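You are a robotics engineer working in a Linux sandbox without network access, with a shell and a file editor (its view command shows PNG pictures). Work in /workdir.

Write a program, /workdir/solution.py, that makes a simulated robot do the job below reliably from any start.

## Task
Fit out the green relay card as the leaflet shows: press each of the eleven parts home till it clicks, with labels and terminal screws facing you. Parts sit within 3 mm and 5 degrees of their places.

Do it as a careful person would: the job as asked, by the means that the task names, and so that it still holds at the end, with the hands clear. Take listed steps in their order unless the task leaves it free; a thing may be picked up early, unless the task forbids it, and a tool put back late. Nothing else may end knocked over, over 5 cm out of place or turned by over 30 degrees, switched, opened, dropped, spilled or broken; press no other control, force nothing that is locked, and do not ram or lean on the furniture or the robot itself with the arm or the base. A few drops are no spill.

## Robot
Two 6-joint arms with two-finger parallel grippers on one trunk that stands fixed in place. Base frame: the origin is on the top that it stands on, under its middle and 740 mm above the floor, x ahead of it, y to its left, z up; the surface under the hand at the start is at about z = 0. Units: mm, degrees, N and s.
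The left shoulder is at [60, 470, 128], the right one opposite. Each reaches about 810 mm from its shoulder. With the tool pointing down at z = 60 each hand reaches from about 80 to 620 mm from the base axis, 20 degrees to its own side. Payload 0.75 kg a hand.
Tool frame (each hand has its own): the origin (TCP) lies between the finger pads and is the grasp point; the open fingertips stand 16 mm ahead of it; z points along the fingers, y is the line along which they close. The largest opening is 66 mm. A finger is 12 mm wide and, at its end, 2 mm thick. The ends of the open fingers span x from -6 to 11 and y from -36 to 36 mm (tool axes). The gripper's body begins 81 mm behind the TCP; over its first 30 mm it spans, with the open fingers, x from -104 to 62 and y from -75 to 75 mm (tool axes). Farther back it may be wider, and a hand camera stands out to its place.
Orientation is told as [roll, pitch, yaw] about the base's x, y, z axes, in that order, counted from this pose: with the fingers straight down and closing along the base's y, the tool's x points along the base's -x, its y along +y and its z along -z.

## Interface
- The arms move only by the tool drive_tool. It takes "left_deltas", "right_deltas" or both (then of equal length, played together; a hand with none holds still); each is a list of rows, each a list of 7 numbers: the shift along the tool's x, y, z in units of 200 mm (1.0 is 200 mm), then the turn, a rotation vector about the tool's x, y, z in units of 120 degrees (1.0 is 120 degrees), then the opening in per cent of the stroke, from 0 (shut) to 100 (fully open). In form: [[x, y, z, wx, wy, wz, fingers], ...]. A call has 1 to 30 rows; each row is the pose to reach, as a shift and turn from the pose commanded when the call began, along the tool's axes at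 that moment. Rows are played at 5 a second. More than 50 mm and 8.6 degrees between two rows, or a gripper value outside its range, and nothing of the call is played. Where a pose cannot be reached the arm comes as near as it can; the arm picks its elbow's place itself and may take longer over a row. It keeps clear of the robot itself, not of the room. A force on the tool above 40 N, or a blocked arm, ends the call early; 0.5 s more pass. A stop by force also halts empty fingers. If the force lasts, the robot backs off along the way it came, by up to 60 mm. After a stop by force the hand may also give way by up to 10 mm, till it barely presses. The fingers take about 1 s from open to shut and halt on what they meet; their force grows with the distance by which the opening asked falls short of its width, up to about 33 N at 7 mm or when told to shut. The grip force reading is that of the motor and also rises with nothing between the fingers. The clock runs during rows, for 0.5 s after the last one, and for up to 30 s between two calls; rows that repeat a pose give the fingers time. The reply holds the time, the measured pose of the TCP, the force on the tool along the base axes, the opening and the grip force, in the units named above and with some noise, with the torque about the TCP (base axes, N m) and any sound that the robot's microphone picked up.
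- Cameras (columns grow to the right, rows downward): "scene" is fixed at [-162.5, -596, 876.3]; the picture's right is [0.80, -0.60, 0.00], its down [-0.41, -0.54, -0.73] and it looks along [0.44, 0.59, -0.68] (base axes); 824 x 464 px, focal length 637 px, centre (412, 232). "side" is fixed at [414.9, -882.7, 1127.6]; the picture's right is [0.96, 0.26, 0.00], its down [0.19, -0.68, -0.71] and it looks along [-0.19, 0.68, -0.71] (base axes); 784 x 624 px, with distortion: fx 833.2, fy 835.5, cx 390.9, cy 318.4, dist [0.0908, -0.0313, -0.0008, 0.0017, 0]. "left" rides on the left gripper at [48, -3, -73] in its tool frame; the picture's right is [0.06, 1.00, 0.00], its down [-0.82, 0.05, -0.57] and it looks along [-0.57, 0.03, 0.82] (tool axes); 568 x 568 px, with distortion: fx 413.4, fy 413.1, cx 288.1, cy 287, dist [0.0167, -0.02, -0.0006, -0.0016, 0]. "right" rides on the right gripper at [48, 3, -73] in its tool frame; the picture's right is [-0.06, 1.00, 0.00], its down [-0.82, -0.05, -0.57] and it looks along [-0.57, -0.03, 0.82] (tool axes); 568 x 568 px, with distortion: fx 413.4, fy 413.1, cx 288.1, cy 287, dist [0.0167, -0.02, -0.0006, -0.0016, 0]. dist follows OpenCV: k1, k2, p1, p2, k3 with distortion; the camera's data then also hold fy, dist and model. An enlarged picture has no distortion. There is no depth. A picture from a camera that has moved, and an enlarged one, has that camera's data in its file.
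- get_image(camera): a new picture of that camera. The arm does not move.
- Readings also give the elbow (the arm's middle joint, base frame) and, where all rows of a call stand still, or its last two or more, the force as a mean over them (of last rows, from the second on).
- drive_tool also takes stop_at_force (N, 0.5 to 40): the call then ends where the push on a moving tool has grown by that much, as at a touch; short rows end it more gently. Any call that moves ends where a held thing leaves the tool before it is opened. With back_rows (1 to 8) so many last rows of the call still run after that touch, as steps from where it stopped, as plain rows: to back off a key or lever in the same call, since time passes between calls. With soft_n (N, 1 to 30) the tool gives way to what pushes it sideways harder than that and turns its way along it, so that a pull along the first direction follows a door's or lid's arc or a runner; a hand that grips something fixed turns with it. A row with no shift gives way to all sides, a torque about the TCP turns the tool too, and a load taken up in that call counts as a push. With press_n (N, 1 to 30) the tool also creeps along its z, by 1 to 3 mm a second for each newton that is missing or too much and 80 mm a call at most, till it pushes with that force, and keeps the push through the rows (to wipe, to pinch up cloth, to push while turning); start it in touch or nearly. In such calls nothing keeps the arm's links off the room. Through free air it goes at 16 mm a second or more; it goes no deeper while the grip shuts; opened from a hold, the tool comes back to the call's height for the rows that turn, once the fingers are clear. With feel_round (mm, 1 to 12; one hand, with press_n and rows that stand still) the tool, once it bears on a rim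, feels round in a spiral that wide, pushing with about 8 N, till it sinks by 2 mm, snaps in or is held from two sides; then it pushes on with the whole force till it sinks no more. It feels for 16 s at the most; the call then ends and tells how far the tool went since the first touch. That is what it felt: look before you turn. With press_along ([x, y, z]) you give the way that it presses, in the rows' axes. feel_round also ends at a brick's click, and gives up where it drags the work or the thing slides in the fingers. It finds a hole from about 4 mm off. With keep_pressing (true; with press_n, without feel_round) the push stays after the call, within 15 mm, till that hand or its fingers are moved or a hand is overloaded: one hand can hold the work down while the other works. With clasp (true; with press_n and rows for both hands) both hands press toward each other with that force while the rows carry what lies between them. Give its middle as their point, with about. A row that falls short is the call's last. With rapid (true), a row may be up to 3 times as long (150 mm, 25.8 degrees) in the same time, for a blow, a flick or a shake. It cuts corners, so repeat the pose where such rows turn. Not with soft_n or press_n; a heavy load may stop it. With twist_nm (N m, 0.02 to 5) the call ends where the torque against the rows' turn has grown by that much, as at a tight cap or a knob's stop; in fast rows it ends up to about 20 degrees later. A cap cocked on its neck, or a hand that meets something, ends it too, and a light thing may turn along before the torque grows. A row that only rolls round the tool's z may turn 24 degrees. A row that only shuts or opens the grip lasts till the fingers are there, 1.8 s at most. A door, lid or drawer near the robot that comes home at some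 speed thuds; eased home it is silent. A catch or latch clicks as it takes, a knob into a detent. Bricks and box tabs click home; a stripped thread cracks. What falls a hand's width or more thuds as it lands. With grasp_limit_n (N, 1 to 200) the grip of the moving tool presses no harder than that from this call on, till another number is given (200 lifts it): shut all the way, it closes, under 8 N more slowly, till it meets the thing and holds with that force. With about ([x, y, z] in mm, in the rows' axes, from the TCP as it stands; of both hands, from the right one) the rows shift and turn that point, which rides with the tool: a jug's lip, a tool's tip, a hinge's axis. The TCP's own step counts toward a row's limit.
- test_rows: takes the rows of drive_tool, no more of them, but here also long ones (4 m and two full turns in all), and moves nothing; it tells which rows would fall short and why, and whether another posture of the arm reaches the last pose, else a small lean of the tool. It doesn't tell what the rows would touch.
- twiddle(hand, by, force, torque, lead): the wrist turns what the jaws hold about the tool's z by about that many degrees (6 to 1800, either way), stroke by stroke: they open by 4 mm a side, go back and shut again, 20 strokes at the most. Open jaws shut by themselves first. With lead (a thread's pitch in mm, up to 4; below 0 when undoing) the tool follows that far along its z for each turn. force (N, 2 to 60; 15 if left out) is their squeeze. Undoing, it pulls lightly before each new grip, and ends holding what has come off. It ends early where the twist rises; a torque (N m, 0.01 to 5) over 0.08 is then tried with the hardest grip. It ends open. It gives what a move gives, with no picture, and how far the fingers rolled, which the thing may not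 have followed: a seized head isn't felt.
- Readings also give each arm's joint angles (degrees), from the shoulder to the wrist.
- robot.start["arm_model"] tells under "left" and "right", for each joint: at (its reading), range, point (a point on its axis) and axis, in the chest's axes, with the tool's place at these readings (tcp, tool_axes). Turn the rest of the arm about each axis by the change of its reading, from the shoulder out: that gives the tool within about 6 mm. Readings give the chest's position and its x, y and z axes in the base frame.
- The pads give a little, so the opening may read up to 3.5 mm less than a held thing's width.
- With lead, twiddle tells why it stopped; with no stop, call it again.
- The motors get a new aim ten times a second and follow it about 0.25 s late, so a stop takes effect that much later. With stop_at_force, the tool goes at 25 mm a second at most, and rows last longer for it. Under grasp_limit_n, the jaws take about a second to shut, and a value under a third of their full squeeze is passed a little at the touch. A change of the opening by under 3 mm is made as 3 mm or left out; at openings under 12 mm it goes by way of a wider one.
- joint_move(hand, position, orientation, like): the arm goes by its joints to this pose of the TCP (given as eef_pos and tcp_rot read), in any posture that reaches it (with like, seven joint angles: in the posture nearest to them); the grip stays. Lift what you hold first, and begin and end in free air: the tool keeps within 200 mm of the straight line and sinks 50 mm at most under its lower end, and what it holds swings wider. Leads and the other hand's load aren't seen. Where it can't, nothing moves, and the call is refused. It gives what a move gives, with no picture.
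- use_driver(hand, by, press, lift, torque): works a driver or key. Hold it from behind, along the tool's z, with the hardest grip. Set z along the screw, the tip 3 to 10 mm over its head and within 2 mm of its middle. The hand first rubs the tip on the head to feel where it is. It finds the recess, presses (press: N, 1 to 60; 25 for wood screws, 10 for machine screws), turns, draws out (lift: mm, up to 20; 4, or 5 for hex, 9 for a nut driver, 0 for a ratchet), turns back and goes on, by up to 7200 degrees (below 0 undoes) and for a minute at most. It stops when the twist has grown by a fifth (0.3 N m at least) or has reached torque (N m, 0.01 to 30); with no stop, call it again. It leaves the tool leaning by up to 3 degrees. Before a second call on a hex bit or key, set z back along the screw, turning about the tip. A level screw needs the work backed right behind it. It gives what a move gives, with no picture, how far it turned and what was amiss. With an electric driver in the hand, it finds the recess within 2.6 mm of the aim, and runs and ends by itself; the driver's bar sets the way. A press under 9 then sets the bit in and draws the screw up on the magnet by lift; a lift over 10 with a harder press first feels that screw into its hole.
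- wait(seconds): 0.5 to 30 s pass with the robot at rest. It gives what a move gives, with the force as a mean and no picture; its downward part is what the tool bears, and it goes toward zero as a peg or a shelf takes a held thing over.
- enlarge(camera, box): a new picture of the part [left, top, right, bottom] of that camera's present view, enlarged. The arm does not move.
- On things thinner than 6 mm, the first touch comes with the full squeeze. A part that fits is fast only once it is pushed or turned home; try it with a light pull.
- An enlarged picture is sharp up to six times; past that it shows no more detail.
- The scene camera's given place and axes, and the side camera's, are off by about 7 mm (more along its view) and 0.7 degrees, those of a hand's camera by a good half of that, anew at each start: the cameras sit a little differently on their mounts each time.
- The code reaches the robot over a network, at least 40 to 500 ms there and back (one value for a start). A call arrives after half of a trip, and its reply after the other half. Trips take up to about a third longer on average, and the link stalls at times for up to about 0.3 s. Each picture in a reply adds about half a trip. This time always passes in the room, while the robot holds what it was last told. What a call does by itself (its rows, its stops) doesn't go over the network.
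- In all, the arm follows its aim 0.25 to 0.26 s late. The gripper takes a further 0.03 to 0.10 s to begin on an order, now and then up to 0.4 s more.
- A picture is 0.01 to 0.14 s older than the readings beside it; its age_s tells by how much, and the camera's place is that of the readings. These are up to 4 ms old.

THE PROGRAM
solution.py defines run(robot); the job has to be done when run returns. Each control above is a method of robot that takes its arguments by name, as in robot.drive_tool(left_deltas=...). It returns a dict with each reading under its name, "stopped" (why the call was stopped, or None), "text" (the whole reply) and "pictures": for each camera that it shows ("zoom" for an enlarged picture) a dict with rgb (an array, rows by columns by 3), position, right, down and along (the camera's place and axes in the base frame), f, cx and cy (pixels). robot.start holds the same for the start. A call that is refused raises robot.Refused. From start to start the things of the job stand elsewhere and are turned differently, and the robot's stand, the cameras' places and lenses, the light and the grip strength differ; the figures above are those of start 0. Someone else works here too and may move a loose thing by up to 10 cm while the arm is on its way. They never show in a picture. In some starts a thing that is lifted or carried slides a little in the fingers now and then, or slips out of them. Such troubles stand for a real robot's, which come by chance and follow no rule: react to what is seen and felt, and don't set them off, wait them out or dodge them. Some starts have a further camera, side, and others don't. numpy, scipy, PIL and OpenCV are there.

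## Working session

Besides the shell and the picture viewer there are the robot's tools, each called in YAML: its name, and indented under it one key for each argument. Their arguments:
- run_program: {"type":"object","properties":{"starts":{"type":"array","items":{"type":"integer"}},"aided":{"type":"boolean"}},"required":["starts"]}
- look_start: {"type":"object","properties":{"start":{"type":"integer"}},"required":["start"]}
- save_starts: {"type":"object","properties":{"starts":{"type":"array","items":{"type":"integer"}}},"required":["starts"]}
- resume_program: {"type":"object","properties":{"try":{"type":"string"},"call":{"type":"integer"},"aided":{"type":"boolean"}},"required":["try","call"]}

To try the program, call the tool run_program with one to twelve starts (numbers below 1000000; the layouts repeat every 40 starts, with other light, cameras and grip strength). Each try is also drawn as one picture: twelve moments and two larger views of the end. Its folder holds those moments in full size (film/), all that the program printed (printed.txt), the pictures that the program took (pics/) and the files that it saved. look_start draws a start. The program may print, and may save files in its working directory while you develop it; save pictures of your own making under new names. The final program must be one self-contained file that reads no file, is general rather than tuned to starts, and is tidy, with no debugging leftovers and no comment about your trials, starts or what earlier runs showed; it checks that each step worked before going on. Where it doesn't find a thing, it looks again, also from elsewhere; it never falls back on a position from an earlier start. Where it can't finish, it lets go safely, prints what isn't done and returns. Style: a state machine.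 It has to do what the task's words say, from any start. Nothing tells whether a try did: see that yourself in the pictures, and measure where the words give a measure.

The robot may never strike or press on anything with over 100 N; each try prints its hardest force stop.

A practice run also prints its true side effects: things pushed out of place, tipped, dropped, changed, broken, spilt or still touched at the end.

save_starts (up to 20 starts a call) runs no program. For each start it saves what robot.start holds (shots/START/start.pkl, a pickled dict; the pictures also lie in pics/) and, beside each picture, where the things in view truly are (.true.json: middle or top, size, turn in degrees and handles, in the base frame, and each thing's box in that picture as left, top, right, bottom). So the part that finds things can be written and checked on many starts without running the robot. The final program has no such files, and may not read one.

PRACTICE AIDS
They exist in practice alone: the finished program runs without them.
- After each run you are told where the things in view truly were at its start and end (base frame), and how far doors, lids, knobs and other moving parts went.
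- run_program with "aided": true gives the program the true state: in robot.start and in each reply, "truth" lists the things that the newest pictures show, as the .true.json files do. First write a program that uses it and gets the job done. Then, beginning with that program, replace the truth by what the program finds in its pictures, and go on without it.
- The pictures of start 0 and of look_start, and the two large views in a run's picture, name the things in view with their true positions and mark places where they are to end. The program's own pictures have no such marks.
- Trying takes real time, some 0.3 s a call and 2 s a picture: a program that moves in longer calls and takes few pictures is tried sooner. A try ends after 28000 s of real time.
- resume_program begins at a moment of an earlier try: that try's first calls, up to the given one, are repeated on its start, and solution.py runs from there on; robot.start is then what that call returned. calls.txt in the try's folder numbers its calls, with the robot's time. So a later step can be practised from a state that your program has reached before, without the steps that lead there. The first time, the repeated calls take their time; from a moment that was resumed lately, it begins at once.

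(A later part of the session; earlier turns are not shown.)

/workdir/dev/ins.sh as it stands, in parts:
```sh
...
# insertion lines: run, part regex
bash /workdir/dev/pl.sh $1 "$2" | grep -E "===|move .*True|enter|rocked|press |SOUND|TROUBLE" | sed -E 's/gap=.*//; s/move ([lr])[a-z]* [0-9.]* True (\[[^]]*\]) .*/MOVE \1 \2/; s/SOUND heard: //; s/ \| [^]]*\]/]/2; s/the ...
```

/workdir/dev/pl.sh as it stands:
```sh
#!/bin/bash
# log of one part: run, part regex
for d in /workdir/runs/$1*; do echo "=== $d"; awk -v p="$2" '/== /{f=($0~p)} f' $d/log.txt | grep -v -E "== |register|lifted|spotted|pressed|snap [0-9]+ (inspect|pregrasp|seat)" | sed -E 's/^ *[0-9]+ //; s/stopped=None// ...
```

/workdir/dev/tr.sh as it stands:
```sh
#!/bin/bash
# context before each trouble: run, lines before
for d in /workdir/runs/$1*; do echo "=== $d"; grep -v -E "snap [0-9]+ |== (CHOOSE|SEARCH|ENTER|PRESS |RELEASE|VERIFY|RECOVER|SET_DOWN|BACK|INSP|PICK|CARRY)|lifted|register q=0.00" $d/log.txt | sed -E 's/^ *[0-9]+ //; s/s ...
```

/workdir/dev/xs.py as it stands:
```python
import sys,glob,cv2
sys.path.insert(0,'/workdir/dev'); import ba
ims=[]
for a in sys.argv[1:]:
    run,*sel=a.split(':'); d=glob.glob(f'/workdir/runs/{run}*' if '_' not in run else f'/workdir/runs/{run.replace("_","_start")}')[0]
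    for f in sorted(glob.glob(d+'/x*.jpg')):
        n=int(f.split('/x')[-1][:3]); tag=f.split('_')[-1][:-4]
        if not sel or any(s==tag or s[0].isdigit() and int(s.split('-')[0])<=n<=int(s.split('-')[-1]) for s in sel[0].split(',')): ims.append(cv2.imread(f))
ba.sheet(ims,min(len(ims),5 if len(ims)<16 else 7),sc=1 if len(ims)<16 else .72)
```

run_program:
  starts: [121,128,133,142,159,135,138,125,123,129]

```text
start 121: the program ran to its end; ended at 856 s after 490 calls; force stops 0; side effects: none; picture: runs/036_start121/film.png
truly, at the start (base frame, mm): plug-in relay middle [94.0, 122.0, 21.0], turned -151.0 degrees; plug-in relay middle [506.0, 343.0, 21.0], turned 137.0 degrees; plug-in relay middle [385.0, 85.0, 21.0], turned 112.0 degrees; timer module middle [170.0, 350.0, 24.0], turned -11.0 degrees; processor module middle [151.0, 246.0, 11.0], turned 71.0 degrees; orange terminal block middle [353.0, -188.0, 12.0], turned 48.0 degrees; green terminal block middle [414.0, -4.0, 8.0], turned 122.0 degrees; grey terminal block middle [304.0, -209.0, 12.0], turned 82.0 degrees; red fuse middle [271.0, -74.0, 4.0], turned -176.0 degrees; beige fuse middle [358.0, -66.0, 3.0], turned 14.0 degrees; fuse cover middle [425.0, -213.0, 16.0], turned -122.0 degrees; parts holder middle [310.0, -135.0, 7.0], turned -90.0 degrees; leaflet middle [541.0, 70.0, 133.0], turned -90.0 degrees; scrap tray middle [280.0, -365.0, 15.0], turned -90.0 degrees; clogged element middle [390.0, -440.0, 18.0], turned 90.0 degrees
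truly, at the end (base frame, mm): plug-in relay middle [310.0, 157.0, 41.0], turned -90.0 degrees; plug-in relay middle [310.0, -17.0, 41.0], turned -90.0 degrees; plug-in relay middle [310.0, 99.0, 41.0], turned -90.0 degrees; timer module middle [310.0, 41.0, 44.0], turned -90.0 degrees; processor module middle [252.0, 15.0, 27.0], turned -90.0 degrees; orange terminal block middle [189.0, 155.0, 31.0], turned -90.0 degrees; green terminal block middle [189.0, 90.0, 31.0], turned -90.0 degrees; grey terminal block middle [189.0, 5.0, 31.0], turned -90.0 degrees; red fuse middle [252.0, 145.0, 32.0], turned -90.0 degrees; beige fuse middle [252.0, 119.0, 31.0], turned 90.0 degrees; fuse cover middle [252.0, 132.0, 32.0], turned -90.0 degrees; clogged element middle [390.0, -440.0, 18.0], turned 90.0 degrees; scrap tray middle [280.0, -365.0, 15.0], turned -90.0 degrees; leaflet middle [541.0, -560.0, 133.0], turned -90.0 degrees; parts holder middle [310.0, -135.0, 7.0], turned -90.0 degrees
All eleven parts are home.

start 128: the program ran to its end; ended at 787 s after 445 calls; force stops 0; side effects: none; picture: runs/036_start128/film.png
truly, at the start (base frame, mm): plug-in relay middle [244.0, 485.0, 21.0], turned 52.0 degrees; plug-in relay middle [343.0, 304.0, 21.0], turned 123.0 degrees; plug-in relay middle [203.0, 335.0, 21.0], turned 142.0 degrees; timer module middle [339.0, 371.0, 24.0], turned 164.0 degrees; processor module middle [340.0, 468.0, 11.0], turned 54.0 degrees; orange terminal block middle [126.0, -88.0, 12.0], turned -180.0 degrees; green terminal block middle [407.0, 85.0, 14.0], turned -164.0 degrees; grey terminal block middle [436.0, 230.0, 12.0], turned -21.0 degrees; red fuse middle [246.0, -21.0, 3.0], turned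 -103.0 degrees; beige fuse middle [445.0, 29.0, 3.0], turned -102.0 degrees; fuse cover middle [174.0, -37.0, 16.0], turned 108.0 degrees; clogged element middle [440.0, -390.0, 18.0], turned 90.0 degrees; leaflet middle [591.0, -510.0, 133.0], turned -90.0 degrees; scrap tray middle [330.0, -315.0, 15.0], turned -90.0 degrees; leaflet middle [584.0, 99.0, 133.0], turned -93.0 degrees; parts holder middle [360.0, -85.0, 7.0], turned -90.0 degrees
truly, at the end (base frame, mm): plug-in relay middle [360.0, 207.0, 41.0], turned -90.0 degrees; plug-in relay middle [360.0, 149.0, 41.0], turned -90.0 degrees; plug-in relay middle [360.0, 33.0, 41.0], turned -90.0 degrees; timer module middle [360.0, 91.0, 44.0], turned -90.0 degrees; processor module middle [302.0, 65.0, 27.0], turned -90.0 degrees; orange terminal block middle [239.0, 205.0, 31.0], turned -90.0 degrees; green terminal block middle [239.0, 140.0, 31.0], turned -90.0 degrees; grey terminal block middle [239.0, 55.0, 31.0], turned -90.0 degrees; red fuse middle [302.0, 195.0, 31.0], turned 90.0 degrees; beige fuse middle [302.0, 169.0, 31.0], turned 90.0 degrees; fuse cover middle [302.0, 182.0, 32.0], turned 90.0 degrees; clogged element middle [440.0, -390.0, 18.0], turned 90.0 degrees; scrap tray middle [330.0, -315.0, 15.0], turned -90.0 degrees; leaflet middle [591.0, -510.0, 133.0], turned -90.0 degrees
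All eleven parts are home.

start 133: the program ran to its end; ended at 730 s after 446 calls; force stops 0; side effects: none; picture: runs/036_start133/film.png
truly, at the start (base frame, mm): plug-in relay middle [300.0, 398.0, 21.0], turned -14.0 degrees; plug-in relay middle [53.0, 206.0, 21.0], turned 63.0 degrees; plug-in relay middle [141.0, 146.0, 21.0], turned 33.0 degrees; timer module middle [303.0, 237.0, 24.0], turned -179.0 degrees; processor module middle [380.0, 250.0, 11.0], turned 83.0 degrees; orange terminal block middle [387.0, -161.0, 17.0], turned 171.0 degrees; green terminal block middle [493.0, -231.0, 12.0], turned -100.0 degrees; grey terminal block middle [124.0, -41.0, 12.0], turned 128.0 degrees; red fuse middle [305.0, -224.0, 3.0], turned -77.0 degrees; beige fuse middle [328.0, -100.0, 3.0], turned 137.0 degrees; fuse cover middle [125.0, -149.0, 16.0], turned -128.0 degrees; parts holder middle [310.0, -135.0, 7.0], turned -90.0 degrees; leaflet middle [541.0, 68.0, 133.0], turned -92.0 degrees; scrap tray middle [280.0, -365.0, 15.0], turned -90.0 degrees; clogged element middle [390.0, -440.0, 18.0], turned 90.0 degrees
truly, at the end (base frame, mm): plug-in relay middle [310.0, -17.0, 41.0], turned -90.0 degrees; plug-in relay middle [310.0, 157.0, 41.0], turned -90.0 degrees; plug-in relay middle [310.0, 99.0, 41.0], turned -90.0 degrees; timer module middle [310.0, 41.0, 44.0], turned -90.0 degrees; processor module middle [252.0, 15.0, 27.0], turned -90.0 degrees; orange terminal block middle [189.0, 155.0, 31.0], turned -90.0 degrees; green terminal block middle [189.0, 90.0, 31.0], turned -90.0 degrees; grey terminal block middle [189.0, 5.0, 31.0], turned -90.0 degrees; red fuse middle [252.0, 145.0, 31.0], turned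 90.0 degrees; beige fuse middle [252.0, 119.0, 31.0], turned 90.0 degrees; fuse cover middle [252.0, 132.0, 32.0], turned 90.0 degrees; clogged element middle [390.0, -440.0, 18.0], turned 90.0 degrees; scrap tray middle [280.0, -365.0, 15.0], turned -90.0 degrees; leaflet middle [541.0, -560.0, 133.0], turned -90.0 degrees; parts holder middle [310.0, -135.0, 7.0], turned -90.0 degrees
All eleven parts are home.

start 142: the program ran to its end; ended at 1251 s after 710 calls; force stops 0; side effects: none; picture: runs/036_start142/film.png
truly, at the start (base frame, mm): plug-in relay middle [232.0, 253.0, 21.0], turned -38.0 degrees; plug-in relay middle [356.0, 234.0, 21.0], turned 100.0 degrees; plug-in relay middle [89.0, 231.0, 21.0], turned 83.0 degrees; timer module middle [332.0, 432.0, 24.0], turned -66.0 degrees; processor module middle [460.0, 346.0, 11.0], turned -157.0 degrees; orange terminal block middle [328.0, -213.0, 12.0], turned -108.0 degrees; green terminal block middle [116.0, -86.0, 8.0], turned 59.0 degrees; grey terminal block middle [323.0, -84.0, 8.0], turned 50.0 degrees; red fuse middle [144.0, -77.0, 3.0], turned 157.0 degrees; beige fuse middle [379.0, -39.0, 3.0], turned 26.0 degrees; fuse cover middle [423.0, -269.0, 16.0], turned 40.0 degrees; parts holder middle [310.0, -135.0, 7.0], turned -90.0 degrees; leaflet middle [526.0, 63.0, 133.0], turned -89.0 degrees; scrap tray middle [280.0, -365.0, 15.0], turned -90.0 degrees; clogged element middle [390.0, -440.0, 18.0], turned 90.0 degrees
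truly, at the end (base frame, mm): plug-in relay middle [310.0, 99.0, 41.0], turned -90.0 degrees; plug-in relay middle [310.0, -17.0, 41.0], turned -90.0 degrees; plug-in relay middle [310.0, 157.0, 41.0], turned -90.0 degrees; timer module middle [310.0, 41.0, 44.0], turned -90.0 degrees; processor module middle [252.0, 15.0, 27.0], turned -90.0 degrees; orange terminal block middle [189.0, 155.0, 31.0], turned -90.0 degrees; green terminal block middle [189.0, 90.0, 31.0], turned -90.0 degrees; grey terminal block middle [189.0, 5.0, 31.0], turned -90.0 degrees; red fuse middle [252.0, 145.0, 32.0], turned -90.0 degrees; beige fuse middle [252.0, 119.0, 31.0], turned 89.0 degrees; fuse cover middle [252.0, 132.0, 32.0], turned 90.0 degrees; clogged element middle [390.0, -440.0, 18.0], turned 90.0 degrees; scrap tray middle [280.0, -365.0, 15.0], turned -90.0 degrees; leaflet middle [541.0, -560.0, 133.0], turned -90.0 degrees; parts holder middle [310.0, -135.0, 7.0], turned -90.0 degrees
red fuse: it no longer lies as it did
red fuse: it is not where it was thought to be
grey terminal block: it has slid too far in the fingers
grey terminal block: it has slid too far in the fingers
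grey terminal block: the hand was stopped on its way: stopped in row 30 (left hand): the held thing left the tool; the commanded pose is now the measured one
grey terminal block: it is not where it was thought to be
orange terminal block: it no longer lies as it did
orange terminal block: it no longer lies as it did
orange terminal block: it is not where it was thought to be
All eleven parts are home.

start 159: the program ran to its end; ended at 844 s after 473 calls; force stops 0; side effects: none; picture: runs/036_start159/film.png
truly, at the start (base frame, mm): plug-in relay middle [446.0, 404.0, 21.0], turned -132.0 degrees; plug-in relay middle [218.0, 367.0, 21.0], turned -121.0 degrees; plug-in relay middle [164.0, 302.0, 21.0], turned 175.0 degrees; timer module middle [403.0, 345.0, 24.0], turned -32.0 degrees; processor module middle [272.0, 477.0, 11.0], turned -9.0 degrees; orange terminal block middle [406.0, 64.0, 8.0], turned -8.0 degrees; green terminal block middle [127.0, 5.0, 8.0], turned 33.0 degrees; grey terminal block middle [188.0, 154.0, 8.0], turned -74.0 degrees; red fuse middle [137.0, -187.0, 3.0], turned -130.0 degrees; beige fuse middle [286.0, -98.0, 3.0], turned 82.0 degrees; fuse cover middle [151.0, 123.0, 16.0], turned 89.0 degrees; clogged element middle [440.0, -390.0, 18.0], turned 90.0 degrees; leaflet middle [591.0, -510.0, 133.0], turned -90.0 degrees; scrap tray middle [330.0, -315.0, 15.0], turned -90.0 degrees; parts holder middle [310.0, -135.0, 7.0], turned -91.0 degrees
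truly, at the end (base frame, mm): plug-in relay middle [360.0, 33.0, 41.0], turned -90.0 degrees; plug-in relay middle [360.0, 149.0, 41.0], turned -90.0 degrees; plug-in relay middle [360.0, 207.0, 41.0], turned -90.0 degrees; timer module middle [360.0, 91.0, 44.0], turned -90.0 degrees; processor module middle [302.0, 65.0, 27.0], turned -90.0 degrees; orange terminal block middle [239.0, 205.0, 31.0], turned -90.0 degrees; green terminal block middle [239.0, 140.0, 31.0], turned -90.0 degrees; grey terminal block middle [239.0, 55.0, 31.0], turned -90.0 degrees; red fuse middle [302.0, 195.0, 32.0], turned -90.0 degrees; beige fuse middle [302.0, 169.0, 31.0], turned -90.0 degrees; fuse cover middle [302.0, 182.0, 32.0], turned 90.0 degrees; clogged element middle [440.0, -390.0, 18.0], turned 90.0 degrees; scrap tray middle [330.0, -315.0, 15.0], turned -90.0 degrees; leaflet middle [591.0, -510.0, 133.0], turned -90.0 degrees; parts holder middle [310.0, -135.0, 7.0], turned -91.0 degrees
All eleven parts are home.

start 135: the program ran to its end; ended at 756 s after 445 calls; force stops 0; side effects: none; picture: runs/036_start135/film.png
truly, at the start (base frame, mm): plug-in relay middle [376.0, 300.0, 21.0], turned 121.0 degrees; plug-in relay middle [86.0, 348.0, 21.0], turned 75.0 degrees; plug-in relay middle [372.0, 96.0, 21.0], turned 32.0 degrees; timer module middle [128.0, 138.0, 24.0], turned -89.0 degrees; processor module middle [384.0, 180.0, 11.0], turned 134.0 degrees; orange terminal block middle [121.0, -123.0, 12.0], turned -109.0 degrees; green terminal block middle [413.0, 56.0, 8.0], turned 137.0 degrees; grey terminal block middle [328.0, -216.0, 12.0], turned -157.0 degrees; red fuse middle [216.0, -194.0, 3.0], turned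 -161.0 degrees; beige fuse middle [434.0, -212.0, 3.0], turned 130.0 degrees; fuse cover middle [419.0, -293.0, 16.0], turned -138.0 degrees; clogged element middle [390.0, -440.0, 18.0], turned 90.0 degrees; leaflet middle [541.0, -560.0, 133.0], turned -90.0 degrees; scrap tray middle [280.0, -365.0, 15.0], turned -90.0 degrees; leaflet middle [541.0, 70.0, 133.0], turned -90.0 degrees; parts holder middle [310.0, -135.0, 7.0], turned -90.0 degrees
truly, at the end (base frame, mm): plug-in relay middle [310.0, -17.0, 41.0], turned -90.0 degrees; plug-in relay middle [310.0, 157.0, 41.0], turned -90.0 degrees; plug-in relay middle [310.0, 99.0, 41.0], turned -90.0 degrees; timer module middle [310.0, 41.0, 44.0], turned -90.0 degrees; processor module middle [252.0, 15.0, 27.0], turned -90.0 degrees; orange terminal block middle [189.0, 155.0, 31.0], turned -90.0 degrees; green terminal block middle [189.0, 90.0, 31.0], turned -90.0 degrees; grey terminal block middle [189.0, 5.0, 31.0], turned -90.0 degrees; red fuse middle [252.0, 145.0, 31.0], turned 90.0 degrees; beige fuse middle [252.0, 119.0, 31.0], turned 90.0 degrees; fuse cover middle [252.0, 132.0, 32.0], turned -90.0 degrees; clogged element middle [390.0, -440.0, 18.0], turned 90.0 degrees; scrap tray middle [280.0, -365.0, 15.0], turned -90.0 degrees; leaflet middle [541.0, -560.0, 133.0], turned -90.0 degrees; parts holder middle [310.0, -135.0, 7.0], turned -90.0 degrees
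All eleven parts are home.

start 138: the program ran to its end; ended at 876 s after 472 calls; force stops 0; side effects: none; picture: runs/036_start138/film.png
truly, at the start (base frame, mm): plug-in relay middle [102.0, 344.0, 21.0], turned 42.0 degrees; plug-in relay middle [192.0, 267.0, 21.0], turned -19.0 degrees; plug-in relay middle [350.0, 316.0, 21.0], turned 44.0 degrees; timer module middle [29.0, 151.0, 24.0], turned 123.0 degrees; processor module middle [339.0, 400.0, 11.0], turned 134.0 degrees; orange terminal block middle [365.0, 0.0, 12.0], turned -58.0 degrees; green terminal block middle [396.0, -95.0, 8.0], turned 70.0 degrees; grey terminal block middle [394.0, 85.0, 12.0], turned 174.0 degrees; red fuse middle [305.0, -268.0, 3.0], turned -169.0 degrees; beige fuse middle [375.0, -207.0, 3.0], turned -119.0 degrees; fuse cover middle [119.0, -121.0, 16.0], turned -31.0 degrees; parts holder middle [310.0, -135.0, 7.0], turned -90.0 degrees; leaflet middle [546.0, 49.0, 133.0], turned -90.0 degrees; scrap tray middle [280.0, -365.0, 15.0], turned -90.0 degrees; clogged element middle [390.0, -440.0, 18.0], turned 90.0 degrees
truly, at the end (base frame, mm): plug-in relay middle [310.0, 157.0, 41.0], turned -90.0 degrees; plug-in relay middle [310.0, 99.0, 41.0], turned -90.0 degrees; plug-in relay middle [310.0, -17.0, 41.0], turned -90.0 degrees; timer module middle [310.0, 41.0, 44.0], turned -90.0 degrees; processor module middle [252.0, 15.0, 27.0], turned -90.0 degrees; orange terminal block middle [189.0, 155.0, 31.0], turned -90.0 degrees; green terminal block middle [189.0, 90.0, 31.0], turned -90.0 degrees; grey terminal block middle [189.0, 5.0, 31.0], turned -90.0 degrees; red fuse middle [252.0, 145.0, 31.0], turned 90.0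 degrees; beige fuse middle [252.0, 119.0, 31.0], turned 89.0 degrees; fuse cover middle [252.0, 132.0, 32.0], turned -90.0 degrees; clogged element middle [390.0, -440.0, 18.0], turned 90.0 degrees; scrap tray middle [280.0, -365.0, 15.0], turned -90.0 degrees; leaflet middle [541.0, -560.0, 133.0], turned -90.0 degrees; parts holder middle [310.0, -135.0, 7.0], turned -90.0 degrees
All eleven parts are home.

start 125: the program ran to its end; ended at 805 s after 523 calls; force stops 3, the hardest at 56 N; side effects: none; picture: runs/036_start125/film.png
truly, at the start (base frame, mm): plug-in relay middle [414.0, 351.0, 21.0], turned -105.0 degrees; plug-in relay middle [166.0, 268.0, 21.0], turned -31.0 degrees; plug-in relay middle [421.0, 221.0, 21.0], turned 63.0 degrees; timer module middle [334.0, 343.0, 24.0], turned 27.0 degrees; processor module middle [194.0, 459.0, 11.0], turned 148.0 degrees; orange terminal block middle [135.0, 98.0, 12.0], turned -87.0 degrees; green terminal block middle [471.0, -110.0, 8.0], turned 174.0 degrees; grey terminal block middle [104.0, 47.0, 12.0], turned -95.0 degrees; red fuse middle [200.0, 66.0, 3.0], turned -142.0 degrees; beige fuse middle [479.0, -218.0, 3.0], turned 38.0 degrees; fuse cover middle [365.0, -163.0, 16.0], turned 109.0 degrees; parts holder middle [360.0, -85.0, 7.0], turned -90.0 degrees; leaflet middle [581.0, 153.0, 133.0], turned -90.0 degrees; scrap tray middle [330.0, -315.0, 15.0], turned -90.0 degrees; clogged element middle [440.0, -390.0, 18.0], turned 90.0 degrees
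truly, at the end (base frame, mm): plug-in relay middle [360.0, 149.0, 41.0], turned -90.0 degrees; plug-in relay middle [360.0, 207.0, 41.0], turned -90.0 degrees; plug-in relay middle [360.0, 33.0, 41.0], turned -90.0 degrees; timer module middle [360.0, 91.0, 44.0], turned -90.0 degrees; processor module middle [302.0, 65.0, 27.0], turned -90.0 degrees; orange terminal block middle [239.0, 205.0, 31.0], turned -90.0 degrees; green terminal block middle [239.0, 140.0, 31.0], turned -89.0 degrees; grey terminal block middle [239.0, 55.0, 31.0], turned -90.0 degrees; red fuse middle [302.0, 195.0, 31.0], turned 90.0 degrees; beige fuse middle [302.0, 169.0, 31.0], turned 90.0 degrees; fuse cover middle [302.0, 182.0, 32.0], turned 90.0 degrees; clogged element middle [440.0, -390.0, 18.0], turned 90.0 degrees; scrap tray middle [330.0, -315.0, 15.0], turned -90.0 degrees; leaflet middle [591.0, -510.0, 133.0], turned -90.0 degrees; leaflet middle [581.0, 153.0, 133.0], turned -90.0 degrees
green terminal block: the hand was stopped on its way: stopped in row 11 (right hand): the held thing left the tool; the commanded pose is now the measured one
All eleven parts are home.

start 123: the program ran to its end; ended at 811 s after 494 calls; force stops 0; side effects: none; picture: runs/036_start123/film.png
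truly, at the start (base frame, mm): plug-in relay middle [214.0, 320.0, 21.0], turned 154.0 degrees; plug-in relay middle [96.0, 327.0, 21.0], turned -57.0 degrees; plug-in relay middle [324.0, 365.0, 21.0], turned 114.0 degrees; timer module middle [390.0, 27.0, 24.0], turned -128.0 degrees; processor module middle [374.0, 441.0, 11.0], turned -170.0 degrees; orange terminal block middle [432.0, -195.0, 12.0], turned -7.0 degrees; green terminal block middle [118.0, -218.0, 8.0], turned -64.0 degrees; grey terminal block middle [532.0, -207.0, 12.0], turned 90.0 degrees; red fuse middle [318.0, -235.0, 3.0], turned 107.0 degrees; beige fuse middle [319.0, -96.0, 3.0], turned 150.0 degrees; fuse cover middle [392.0, -296.0, 16.0], turned -116.0 degrees; parts holder middle [274.0, -140.0, 7.0], turned -86.0 degrees; leaflet middle [552.0, 62.0, 133.0], turned -90.0 degrees; scrap tray middle [280.0, -365.0, 15.0], turned -90.0 degrees; clogged element middle [390.0, -440.0, 18.0], turned 90.0 degrees
truly, at the end (base frame, mm): plug-in relay middle [310.0, -17.0, 41.0], turned -90.0 degrees; plug-in relay middle [310.0, 157.0, 41.0], turned -90.0 degrees; plug-in relay middle [310.0, 99.0, 41.0], turned -90.0 degrees; timer module middle [310.0, 41.0, 44.0], turned -90.0 degrees; processor module middle [252.0, 15.0, 27.0], turned -90.0 degrees; orange terminal block middle [189.0, 155.0, 31.0], turned -90.0 degrees; green terminal block middle [189.0, 90.0, 31.0], turned -90.0 degrees; grey terminal block middle [189.0, 5.0, 31.0], turned -90.0 degrees; red fuse middle [252.0, 145.0, 31.0], turned 90.0 degrees; beige fuse middle [252.0, 119.0, 32.0], turned 90.0 degrees; fuse cover middle [252.0, 132.0, 32.0], turned -90.0 degrees; clogged element middle [390.0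, -440.0, 18.0], turned 90.0 degrees; scrap tray middle [280.0, -365.0, 15.0], turned -90.0 degrees; leaflet middle [541.0, -560.0, 133.0], turned -90.0 degrees; parts holder middle [274.0, -140.0, 7.0], turned -86.0 degrees
All eleven parts are home.

start 129: the program ran to its end; ended at 753 s after 474 calls; force stops 0; side effects: none; picture: runs/036_start129/film.png
truly, at the start (base frame, mm): plug-in relay middle [453.0, 31.0, 21.0], turned 96.0 degrees; plug-in relay middle [458.0, 201.0, 21.0], turned -64.0 degrees; plug-in relay middle [156.0, 353.0, 21.0], turned 79.0 degrees; timer module middle [135.0, 266.0, 24.0], turned -155.0 degrees; processor module middle [196.0, 284.0, 11.0], turned -104.0 degrees; orange terminal block middle [204.0, -194.0, 12.0], turned 68.0 degrees; green terminal block middle [292.0, -276.0, 8.0], turned 16.0 degrees; grey terminal block middle [448.0, -248.0, 12.0], turned 123.0 degrees; red fuse middle [354.0, -202.0, 3.0], turned -83.0 degrees; beige fuse middle [316.0, -194.0, 3.0], turned -111.0 degrees; fuse cover middle [178.0, -89.0, 16.0], turned -56.0 degrees; parts holder middle [360.0, -135.0, 7.0], turned -90.0 degrees; leaflet middle [599.0, 96.0, 133.0], turned -90.0 degrees; scrap tray middle [330.0, -365.0, 15.0], turned -90.0 degrees; clogged element middle [440.0, -440.0, 18.0], turned 90.0 degrees
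truly, at the end (base frame, mm): plug-in relay middle [360.0, 99.0, 41.0], turned -90.0 degrees; plug-in relay middle [360.0, -17.0, 41.0], turned -90.0 degrees; plug-in relay middle [360.0, 157.0, 41.0], turned -90.0 degrees; timer module middle [360.0, 41.0, 44.0], turned -90.0 degrees; processor module middle [302.0, 15.0, 27.0], turned -90.0 degrees; orange terminal block middle [239.0, 155.0, 31.0], turned -90.0 degrees; green terminal block middle [239.0, 90.0, 31.0], turned -90.0 degrees; grey terminal block middle [239.0, 5.0, 31.0], turned -90.0 degrees; red fuse middle [302.0, 145.0, 32.0], turned -90.0 degrees; beige fuse middle [302.0, 119.0, 31.0], turned 90.0 degrees; fuse cover middle [302.0, 132.0, 32.0], turned -90.0 degrees; scrap tray middle [330.0, -365.0, 15.0], turned -90.0 degrees; clogged element middle [440.0, -440.0, 18.0], turned 90.0 degrees; leaflet middle [591.0, -560.0, 133.0], turned -90.0 degrees; parts holder middle [360.0, -135.0, 7.0], turned -90.0 degrees
green terminal block: the hand was stopped on its way: out of reach
All eleven parts are home.
```

```bash
cd /workdir/dev; grep -B3 -A2 "stopped=s" ../runs/036_start125/log.txt | sed -E 's/^ *[0-9]+ //; s/; the commanded.*//' | cut -c1-190; bash tr.sh 036_start125 6 2; bash tr.sh 036_start129 4 1; grep -h SOUND ../runs/036*/log.txt | awk '{$1="";$2="";print}' | sort | uniq -c
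```

```text
#442    press 14.00 [0.36 0.21 -0.61] force=[-2.9 6.2 26.5] gap=13.80 stopped=None
#443    press 14.00 [0.31 0.19 -0.04] force=[-8.3 10.7 25.6] gap=13.80 stopped=None
#444    press 17.60 [0.37 0.20 -0.05] force=[-9.2 10.6 29.7] gap=13.80 stopped=None
#447    press 21.20 [0.05 0.01 0.40] force=[2.3 -4.9 -2.2] gap=13.80 stopped=stopped in row 2 (left hand): the force on the tool passed its limit at 43 N (the readings are from after the sto
#447 pressed False [-0.1 0.2 2.1 | 0.8 -0.1 -0.1]
#447 == BACK_OUT green terminal block
--
#454    press 14.00 [0.85 0.09 -0.23] force=[-3.6 6.5 26.1] gap=13.80 stopped=None
#455    press 17.60 [0.85 0.09 0.00] force=[-7.6 10.0 28.7] gap=13.80 stopped=None
#456    press 21.20 [0.83 0.08 -0.02] force=[-9.1 12.2 34.3] gap=13.80 stopped=None
#459    press 24.80 [-0.06 -0.21 0.31] force=[1.30 -0.30 -1.30] gap=13.80 stopped=stopped in row 2 (left hand): the force on the tool passed its limit at 56 N (the readings are from after th
#459 pressed False [0.2 0.6 2.3 | 1.0 -0.1 -0.1]
#459 == BACK_OUT green terminal block
--
#466    press 14.00 [0.38 -0.61 -2.5] force=[0.70 -5.1 17.7] gap=13.80 stopped=None
#467    press 14.00 [0.32 -0.62 -0.06] force=[-3.0 1.50 21.5] gap=13.80 stopped=None
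#468    press 17.60 [0.28 -0.62 -0.01] force=[-7.2 5.5 26.0] gap=13.80 stopped=None
#471    press 21.20 [-0.14 -0.09 0.22] force=[1.10 -1.00 -1.20] gap=13.80 stopped=stopped in row 2 (left hand): the force on the tool passed its limit at 44 N (the readings are from after th
#471 pressed False [-0.5 0.1 1.3 | 1.1 0.2 -0.0]
#471 == RELEASE green terminal block
=== /workdir/runs/036_start125
#376 inspect green t [0.85 0.65 0.52 0.52] [464.5 -121.7 7.0 | 6.2 123.1 125.9] moved=[8.6 3.1]
#376 move right 4.56 False [0.0 22.5 19.7 | 69.3 69.3 -69.3] 29.32 [112.8 -95.0 -0.9 | 26.1 43.6 111.8]
#380 pregrasp 0.80 [0.7 1.8 -2.4 | -1.6 0.2 0.0]
#382    line up [-0.81 0.15 -0.92] force=[-3.0 -2.0 0.80]
#383 down [-0.78 0.09 -0.42] further=0 force=[-5.3 -4.6 -0.10]
#384 shut 19.20 33.00 [-0.37 -0.32 -0.41] width=20.32
#388 TROUBLE  on its way: stopped in row 11 (right hand): the held thing left the tool; the commanded pose is now the measured one
#392 spotted green t 0.73 [339.4 -44.1 23.7 | 172.4 49.0 0.9]
#396 register q=0.66  tool=[-2.2 -0.6 0.1 | -0.4 -0.2 -0.4]
=== /workdir/runs/036_start129
#397 pregrasp 0.93 [-1.2 -0.1 1.5 | 0.1 -0.3 1.0]
#399    line up [-0.02 -0.24 -0.98] force=[0.70 -0.10 1.40]
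#400 down [-0.17 0.12 -0.67] further=0 force=[0.40 0.20 1.20]
#401 shut 19.20 33.60 [0.17 0.20 -0.16] width=20.32
#405 TROUBLE  on its way: out of reach
#408 set down [-0.36 -0.16 -1.95] force=[-0.50 -0.90 7.6]
    110   SOUND heard: snap
      1   SOUND heard: thud
```

```bash
cd /workdir/dev; bash pl.sh 036_start142 "grey|orange" 120 | grep -v "line up" | head -70
```

```text
=== /workdir/runs/036_start142

#378 inspect grey t [0.8 0.6 0.4 0.4] [312.7 -76.0 8.5 | 83.2 39.8 39.4] 
#378 move right 3.4 False [0.0 20.5 11.9 | 76.6 -76.6 64.3] 39.4 [105.0 -203.6 -0.9 | 28.5 -40.6 -104.2]
#382 pregrasp 0.9 [2.5 0.9 0.2 | 0.6 0.4 -0.3]
#385 down [-0.9 0.1 -0.5] 0 F[-0.2 0.0 2.2]
#386 shut 29.6 33.2 [-0.6 0.3 0.2] 
#392 ways 4 first=0.8
#392 in hand 0.8 slip=[-0.4 -0.0 -0.5 | -0.2 -1.5 -0.0] gap=29.6 {44}
#393 set down [-1.3 -0.2 -1.4] F[1.4 -1.0 3.9]
#400 inspect grey t [0.7 0.4 0.4 0.3] [77.1 -193.3 6.6 | 76.0 54.4 55.7] 
#400 move right 4.2 True [0.0 15.7 26.6 | 104.1 -104.1 37.9] 44.4 [188.6 6.4 18.7 | -0.0 -0.0 -90.1]
#405 pregrasp 0.6 [1.0 0.1 -0.1 | 0.0 1.3 -0.9]
#408 down [-0.2 -0.1 0.3] 0 F[-0.7 -1.3 1.4]
#409 shut 29.6 33.1 [0.1 -0.7 0.8] 
#415 ways 29 first=0.4
#415 in hand 0.4 slip=[-3.8 0.1 -1.3 | -0.8 -7.2 -0.1] gap=29.6 {47}
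#415 TROUBLE it has slid too far in the fingers
#418 set down [0.2 -0.0 -4.8] F[0.1 -0.6 12.1]
#425 inspect grey t [0.7 0.6 0.6 0.5] [124.7 64.5 23.0 | 49.6 172.0 1.6] 
#429 inspect grey t [0.7 0.4 0.3 0.3] [124.5 63.9 23.6 | 50.0 171.6 3.0] 
#429 move left 8.7 False [0.0 12.1 3.3 | 31.3 31.3 -86.0] 44.4 [370.9 366.2 7.4 | 84.7 -34.4 -34.7]
#435 pregrasp 0.8 [0.3 1.1 -0.6 | -0.1 0.9 -0.1]
#438 down [-1.7 0.4 0.3] 0 F[0.9 -0.5 1.7]
#439 shut 29.6 33.0 [-1.1 -0.0 1.0] 
#445 ways 4 first=0.7
#445 in hand 0.7 slip=[-0.1 -0.2 0.8 | -0.7 0.2 -0.3] gap=29.6 {51}
#446 set down [-0.1 -0.9 -0.4] F[-2.7 0.7 4.4]
#453 inspect grey t [0.8 0.5 0.5 0.5] [372.8 368.1 7.1 | 83.2 -34.9 -36.4] 
#453 move left 4.0 True [0.0 15.7 26.6 | 104.1 -104.1 37.9] 44.4 [188.6 6.4 18.7 | -0.0 -0.0 -90.1]
#458 pregrasp 0.9 [-0.2 0.4 -0.5 | 0.9 -1.3 0.4]
#461 down [0.0 1.8 0.3] 0 F[0.4 -1.1 1.8]
#462 shut 29.2 33.5 [0.4 0.3 1.4] 
#467 ways 4 first=0.8
#467 in hand 0.9 slip=[3.9 0.1 2.0 | -0.1 13.2 -0.2] gap=29.2 {54}
#470 ways 4 first=0.8
#470 in hand 0.9 slip=[-4.9 0.0 -2.5 | -0.1 -12.6 0.1] gap=29.2 {55}
#473 ways 4 first=0.8
#473 in hand 0.8 slip=[-1.1 -0.0 -1.6 | -0.1 -4.3 0.1] gap=29.2 {56}
#473 TROUBLE it has slid too far in the fingers
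#474 SOUND heard: thud
#476 TROUBLE the hand was stopped on its way: stopped in row 30 (left hand): the held thing left the tool; the commanded
#498 inspect grey t [0.4 0.4 0.4 0.4] [263.0 223.7 17.3 | 52.9 -8.2 15.9] 
#502 inspect grey t [0.4 0.4 0.3 0.3] [252.0 225.1 17.6 | 65.1 -2.2 5.5] 
#502 TROUBLE it is not where it was thought to be
#510 inspect grey t [0.7 0.3 0.3] [217.3 182.6 22.5 | 78.8 37.4 41.1] 
#510 move left 2.8 False [0.0 15.6 22.5 | 76.6 76.6 -64.3] 44.4 [364.1 369.0 -0.9 | 42.6 2.0 5.0]
#514 pregrasp 0.8 [0.5 0.2 -0.5 | 0.3 0.3 0.4]
#517 down [-0.6 0.8 -0.3] 0 F[0.6 -1.2 1.5]
#518 shut 29.2 33.3 [0.2 -0.7 2.5] 
#523 ways 4 first=0.7
#523 in hand 0.7 slip=[-1.0 -0.0 -3.5 | 0.2 2.7 -0.0] gap=29.2 {61}
#524 set down [-1.5 -1.6 -1.0] F[0.3 0.8 3.8]
#531 inspect grey t [0.8 0.7 0.5 0.4] [366.0 369.5 -1.8 | 41.5 2.4 4.4] 
#531 move left 0.9 True [0.0 1.8 35.6 | 122.1 122.1 -10.7] 44.4 [188.6 6.4 18.7 | -0.0 -0.0 -90.1]
#535 pregrasp 0.9 [-0.5 1.9 0.4 | 4.5 -0.1 0.4]
#538 down [-1.0 1.2 0.0] 0 F[0.8 -0.8 1.9]
#539 shut 29.2 33.3 [-1.1 1.0 0.3] 
#544 ways 4 first=0.8
#544 in hand 0.8 slip=[1.1 -0.3 0.3 | 0.8 2.9 -0.2] gap=29.2 {64}
#547 enter [0.6 0.2 9.0 | -0.3 -0.4 0.1] F[0.5 1.5 14.1]
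#548 rocked [0.4 -0.1 3.3 | 0.3 0.4 -0.1] F[-0.2 0.0 2.9] gap=29.2
#549 press 14.0 [0.2 -0.0 -0.1] F[-0.3 -2.1 10.5] gap=29.2 
#550 SOUND heard: snap
#550 press 17.6 [0.3 -0.2 -1.2] F[-1.8 4.3 21.7] gap=29.2 
#555 seat 0.9 [0.2 -0.1 -0.3 | 0.5 -0.3 0.2]
#633 inspect orange t [0.5 0.4 0.4 0.4] [191.2 141.4 23.6 | -5.5 -135.0 -115.7] 
#637 inspect orange t [0.5 0.5 0.4 0.4] [191.4 141.5 23.4 | -3.9 -135.4 -116.8] 
#641 inspect orange t [0.5 0.4 0.4 0.4] [194.0 170.6 20.5 | 91.8 -1.1 0.6] 
#641 move left 2.9 False [0.0 18.0 22.5 | 76.6 76.6 -64.3] 29.2 [329.3 365.0 -0.9 | 13.0 56.5 144.7]
```

```bash
cd /workdir/dev; grep -E "spotted orange" ../runs/036_start142/log.txt | cut -c1-120;  grep -A1 "inspect orange" ../runs/036_start142/log.txt | grep snap | awk '{printf "%s ",$4}'; awk '{n=substr($2,2)+0} n>=465 && n<=475' ../runs/036_start142/log.txt | grep -v == | cut -c6-120; python xs.py 036_142:45-47,52-56,72-78
```

```text
 285 #68 spotted orange terminal block 0.57 [194.2 141.6 23.6 | -2.6 -132.7 -113.6]
1558 #678 spotted orange terminal block 0.67 [337.0 -211.4 6.9 | 54.8 -75.6 55.8]
76 77 78 80 81 82 84 85 #467 register q=0.92 support=323.46 tool=[0.5 -0.5 -0.1 | 0.1 0.2 -0.0]
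#467    ways 4 first=0.85
#467 in hand 0.93 slip=[3.9 0.1 2.0 | -0.1 13.2 -0.2] gap=29.20
#467    snap 54 held 0.93
#470 register q=0.94 support=694.69 tool=[-0.0 0.4 0.2 | -0.1 -0.0 -0.0]
#470    ways 4 first=0.82
#470 in hand 0.93 slip=[-4.9 0.0 -2.5 | -0.1 -12.6 0.1] gap=29.20
#470    snap 55 held 0.93
#473 register q=0.95 support=355.94 tool=[-0.1 -0.3 -0.1 | 0.1 -0.1 -0.0]
#473    ways 4 first=0.85
#473 in hand 0.85 slip=[-1.1 -0.0 -1.6 | -0.1 -4.3 0.1] gap=29.20
#473    snap 56 held 0.85
#473 TROUBLE it has slid too far in the fingers
#474   SOUND heard: thud
```

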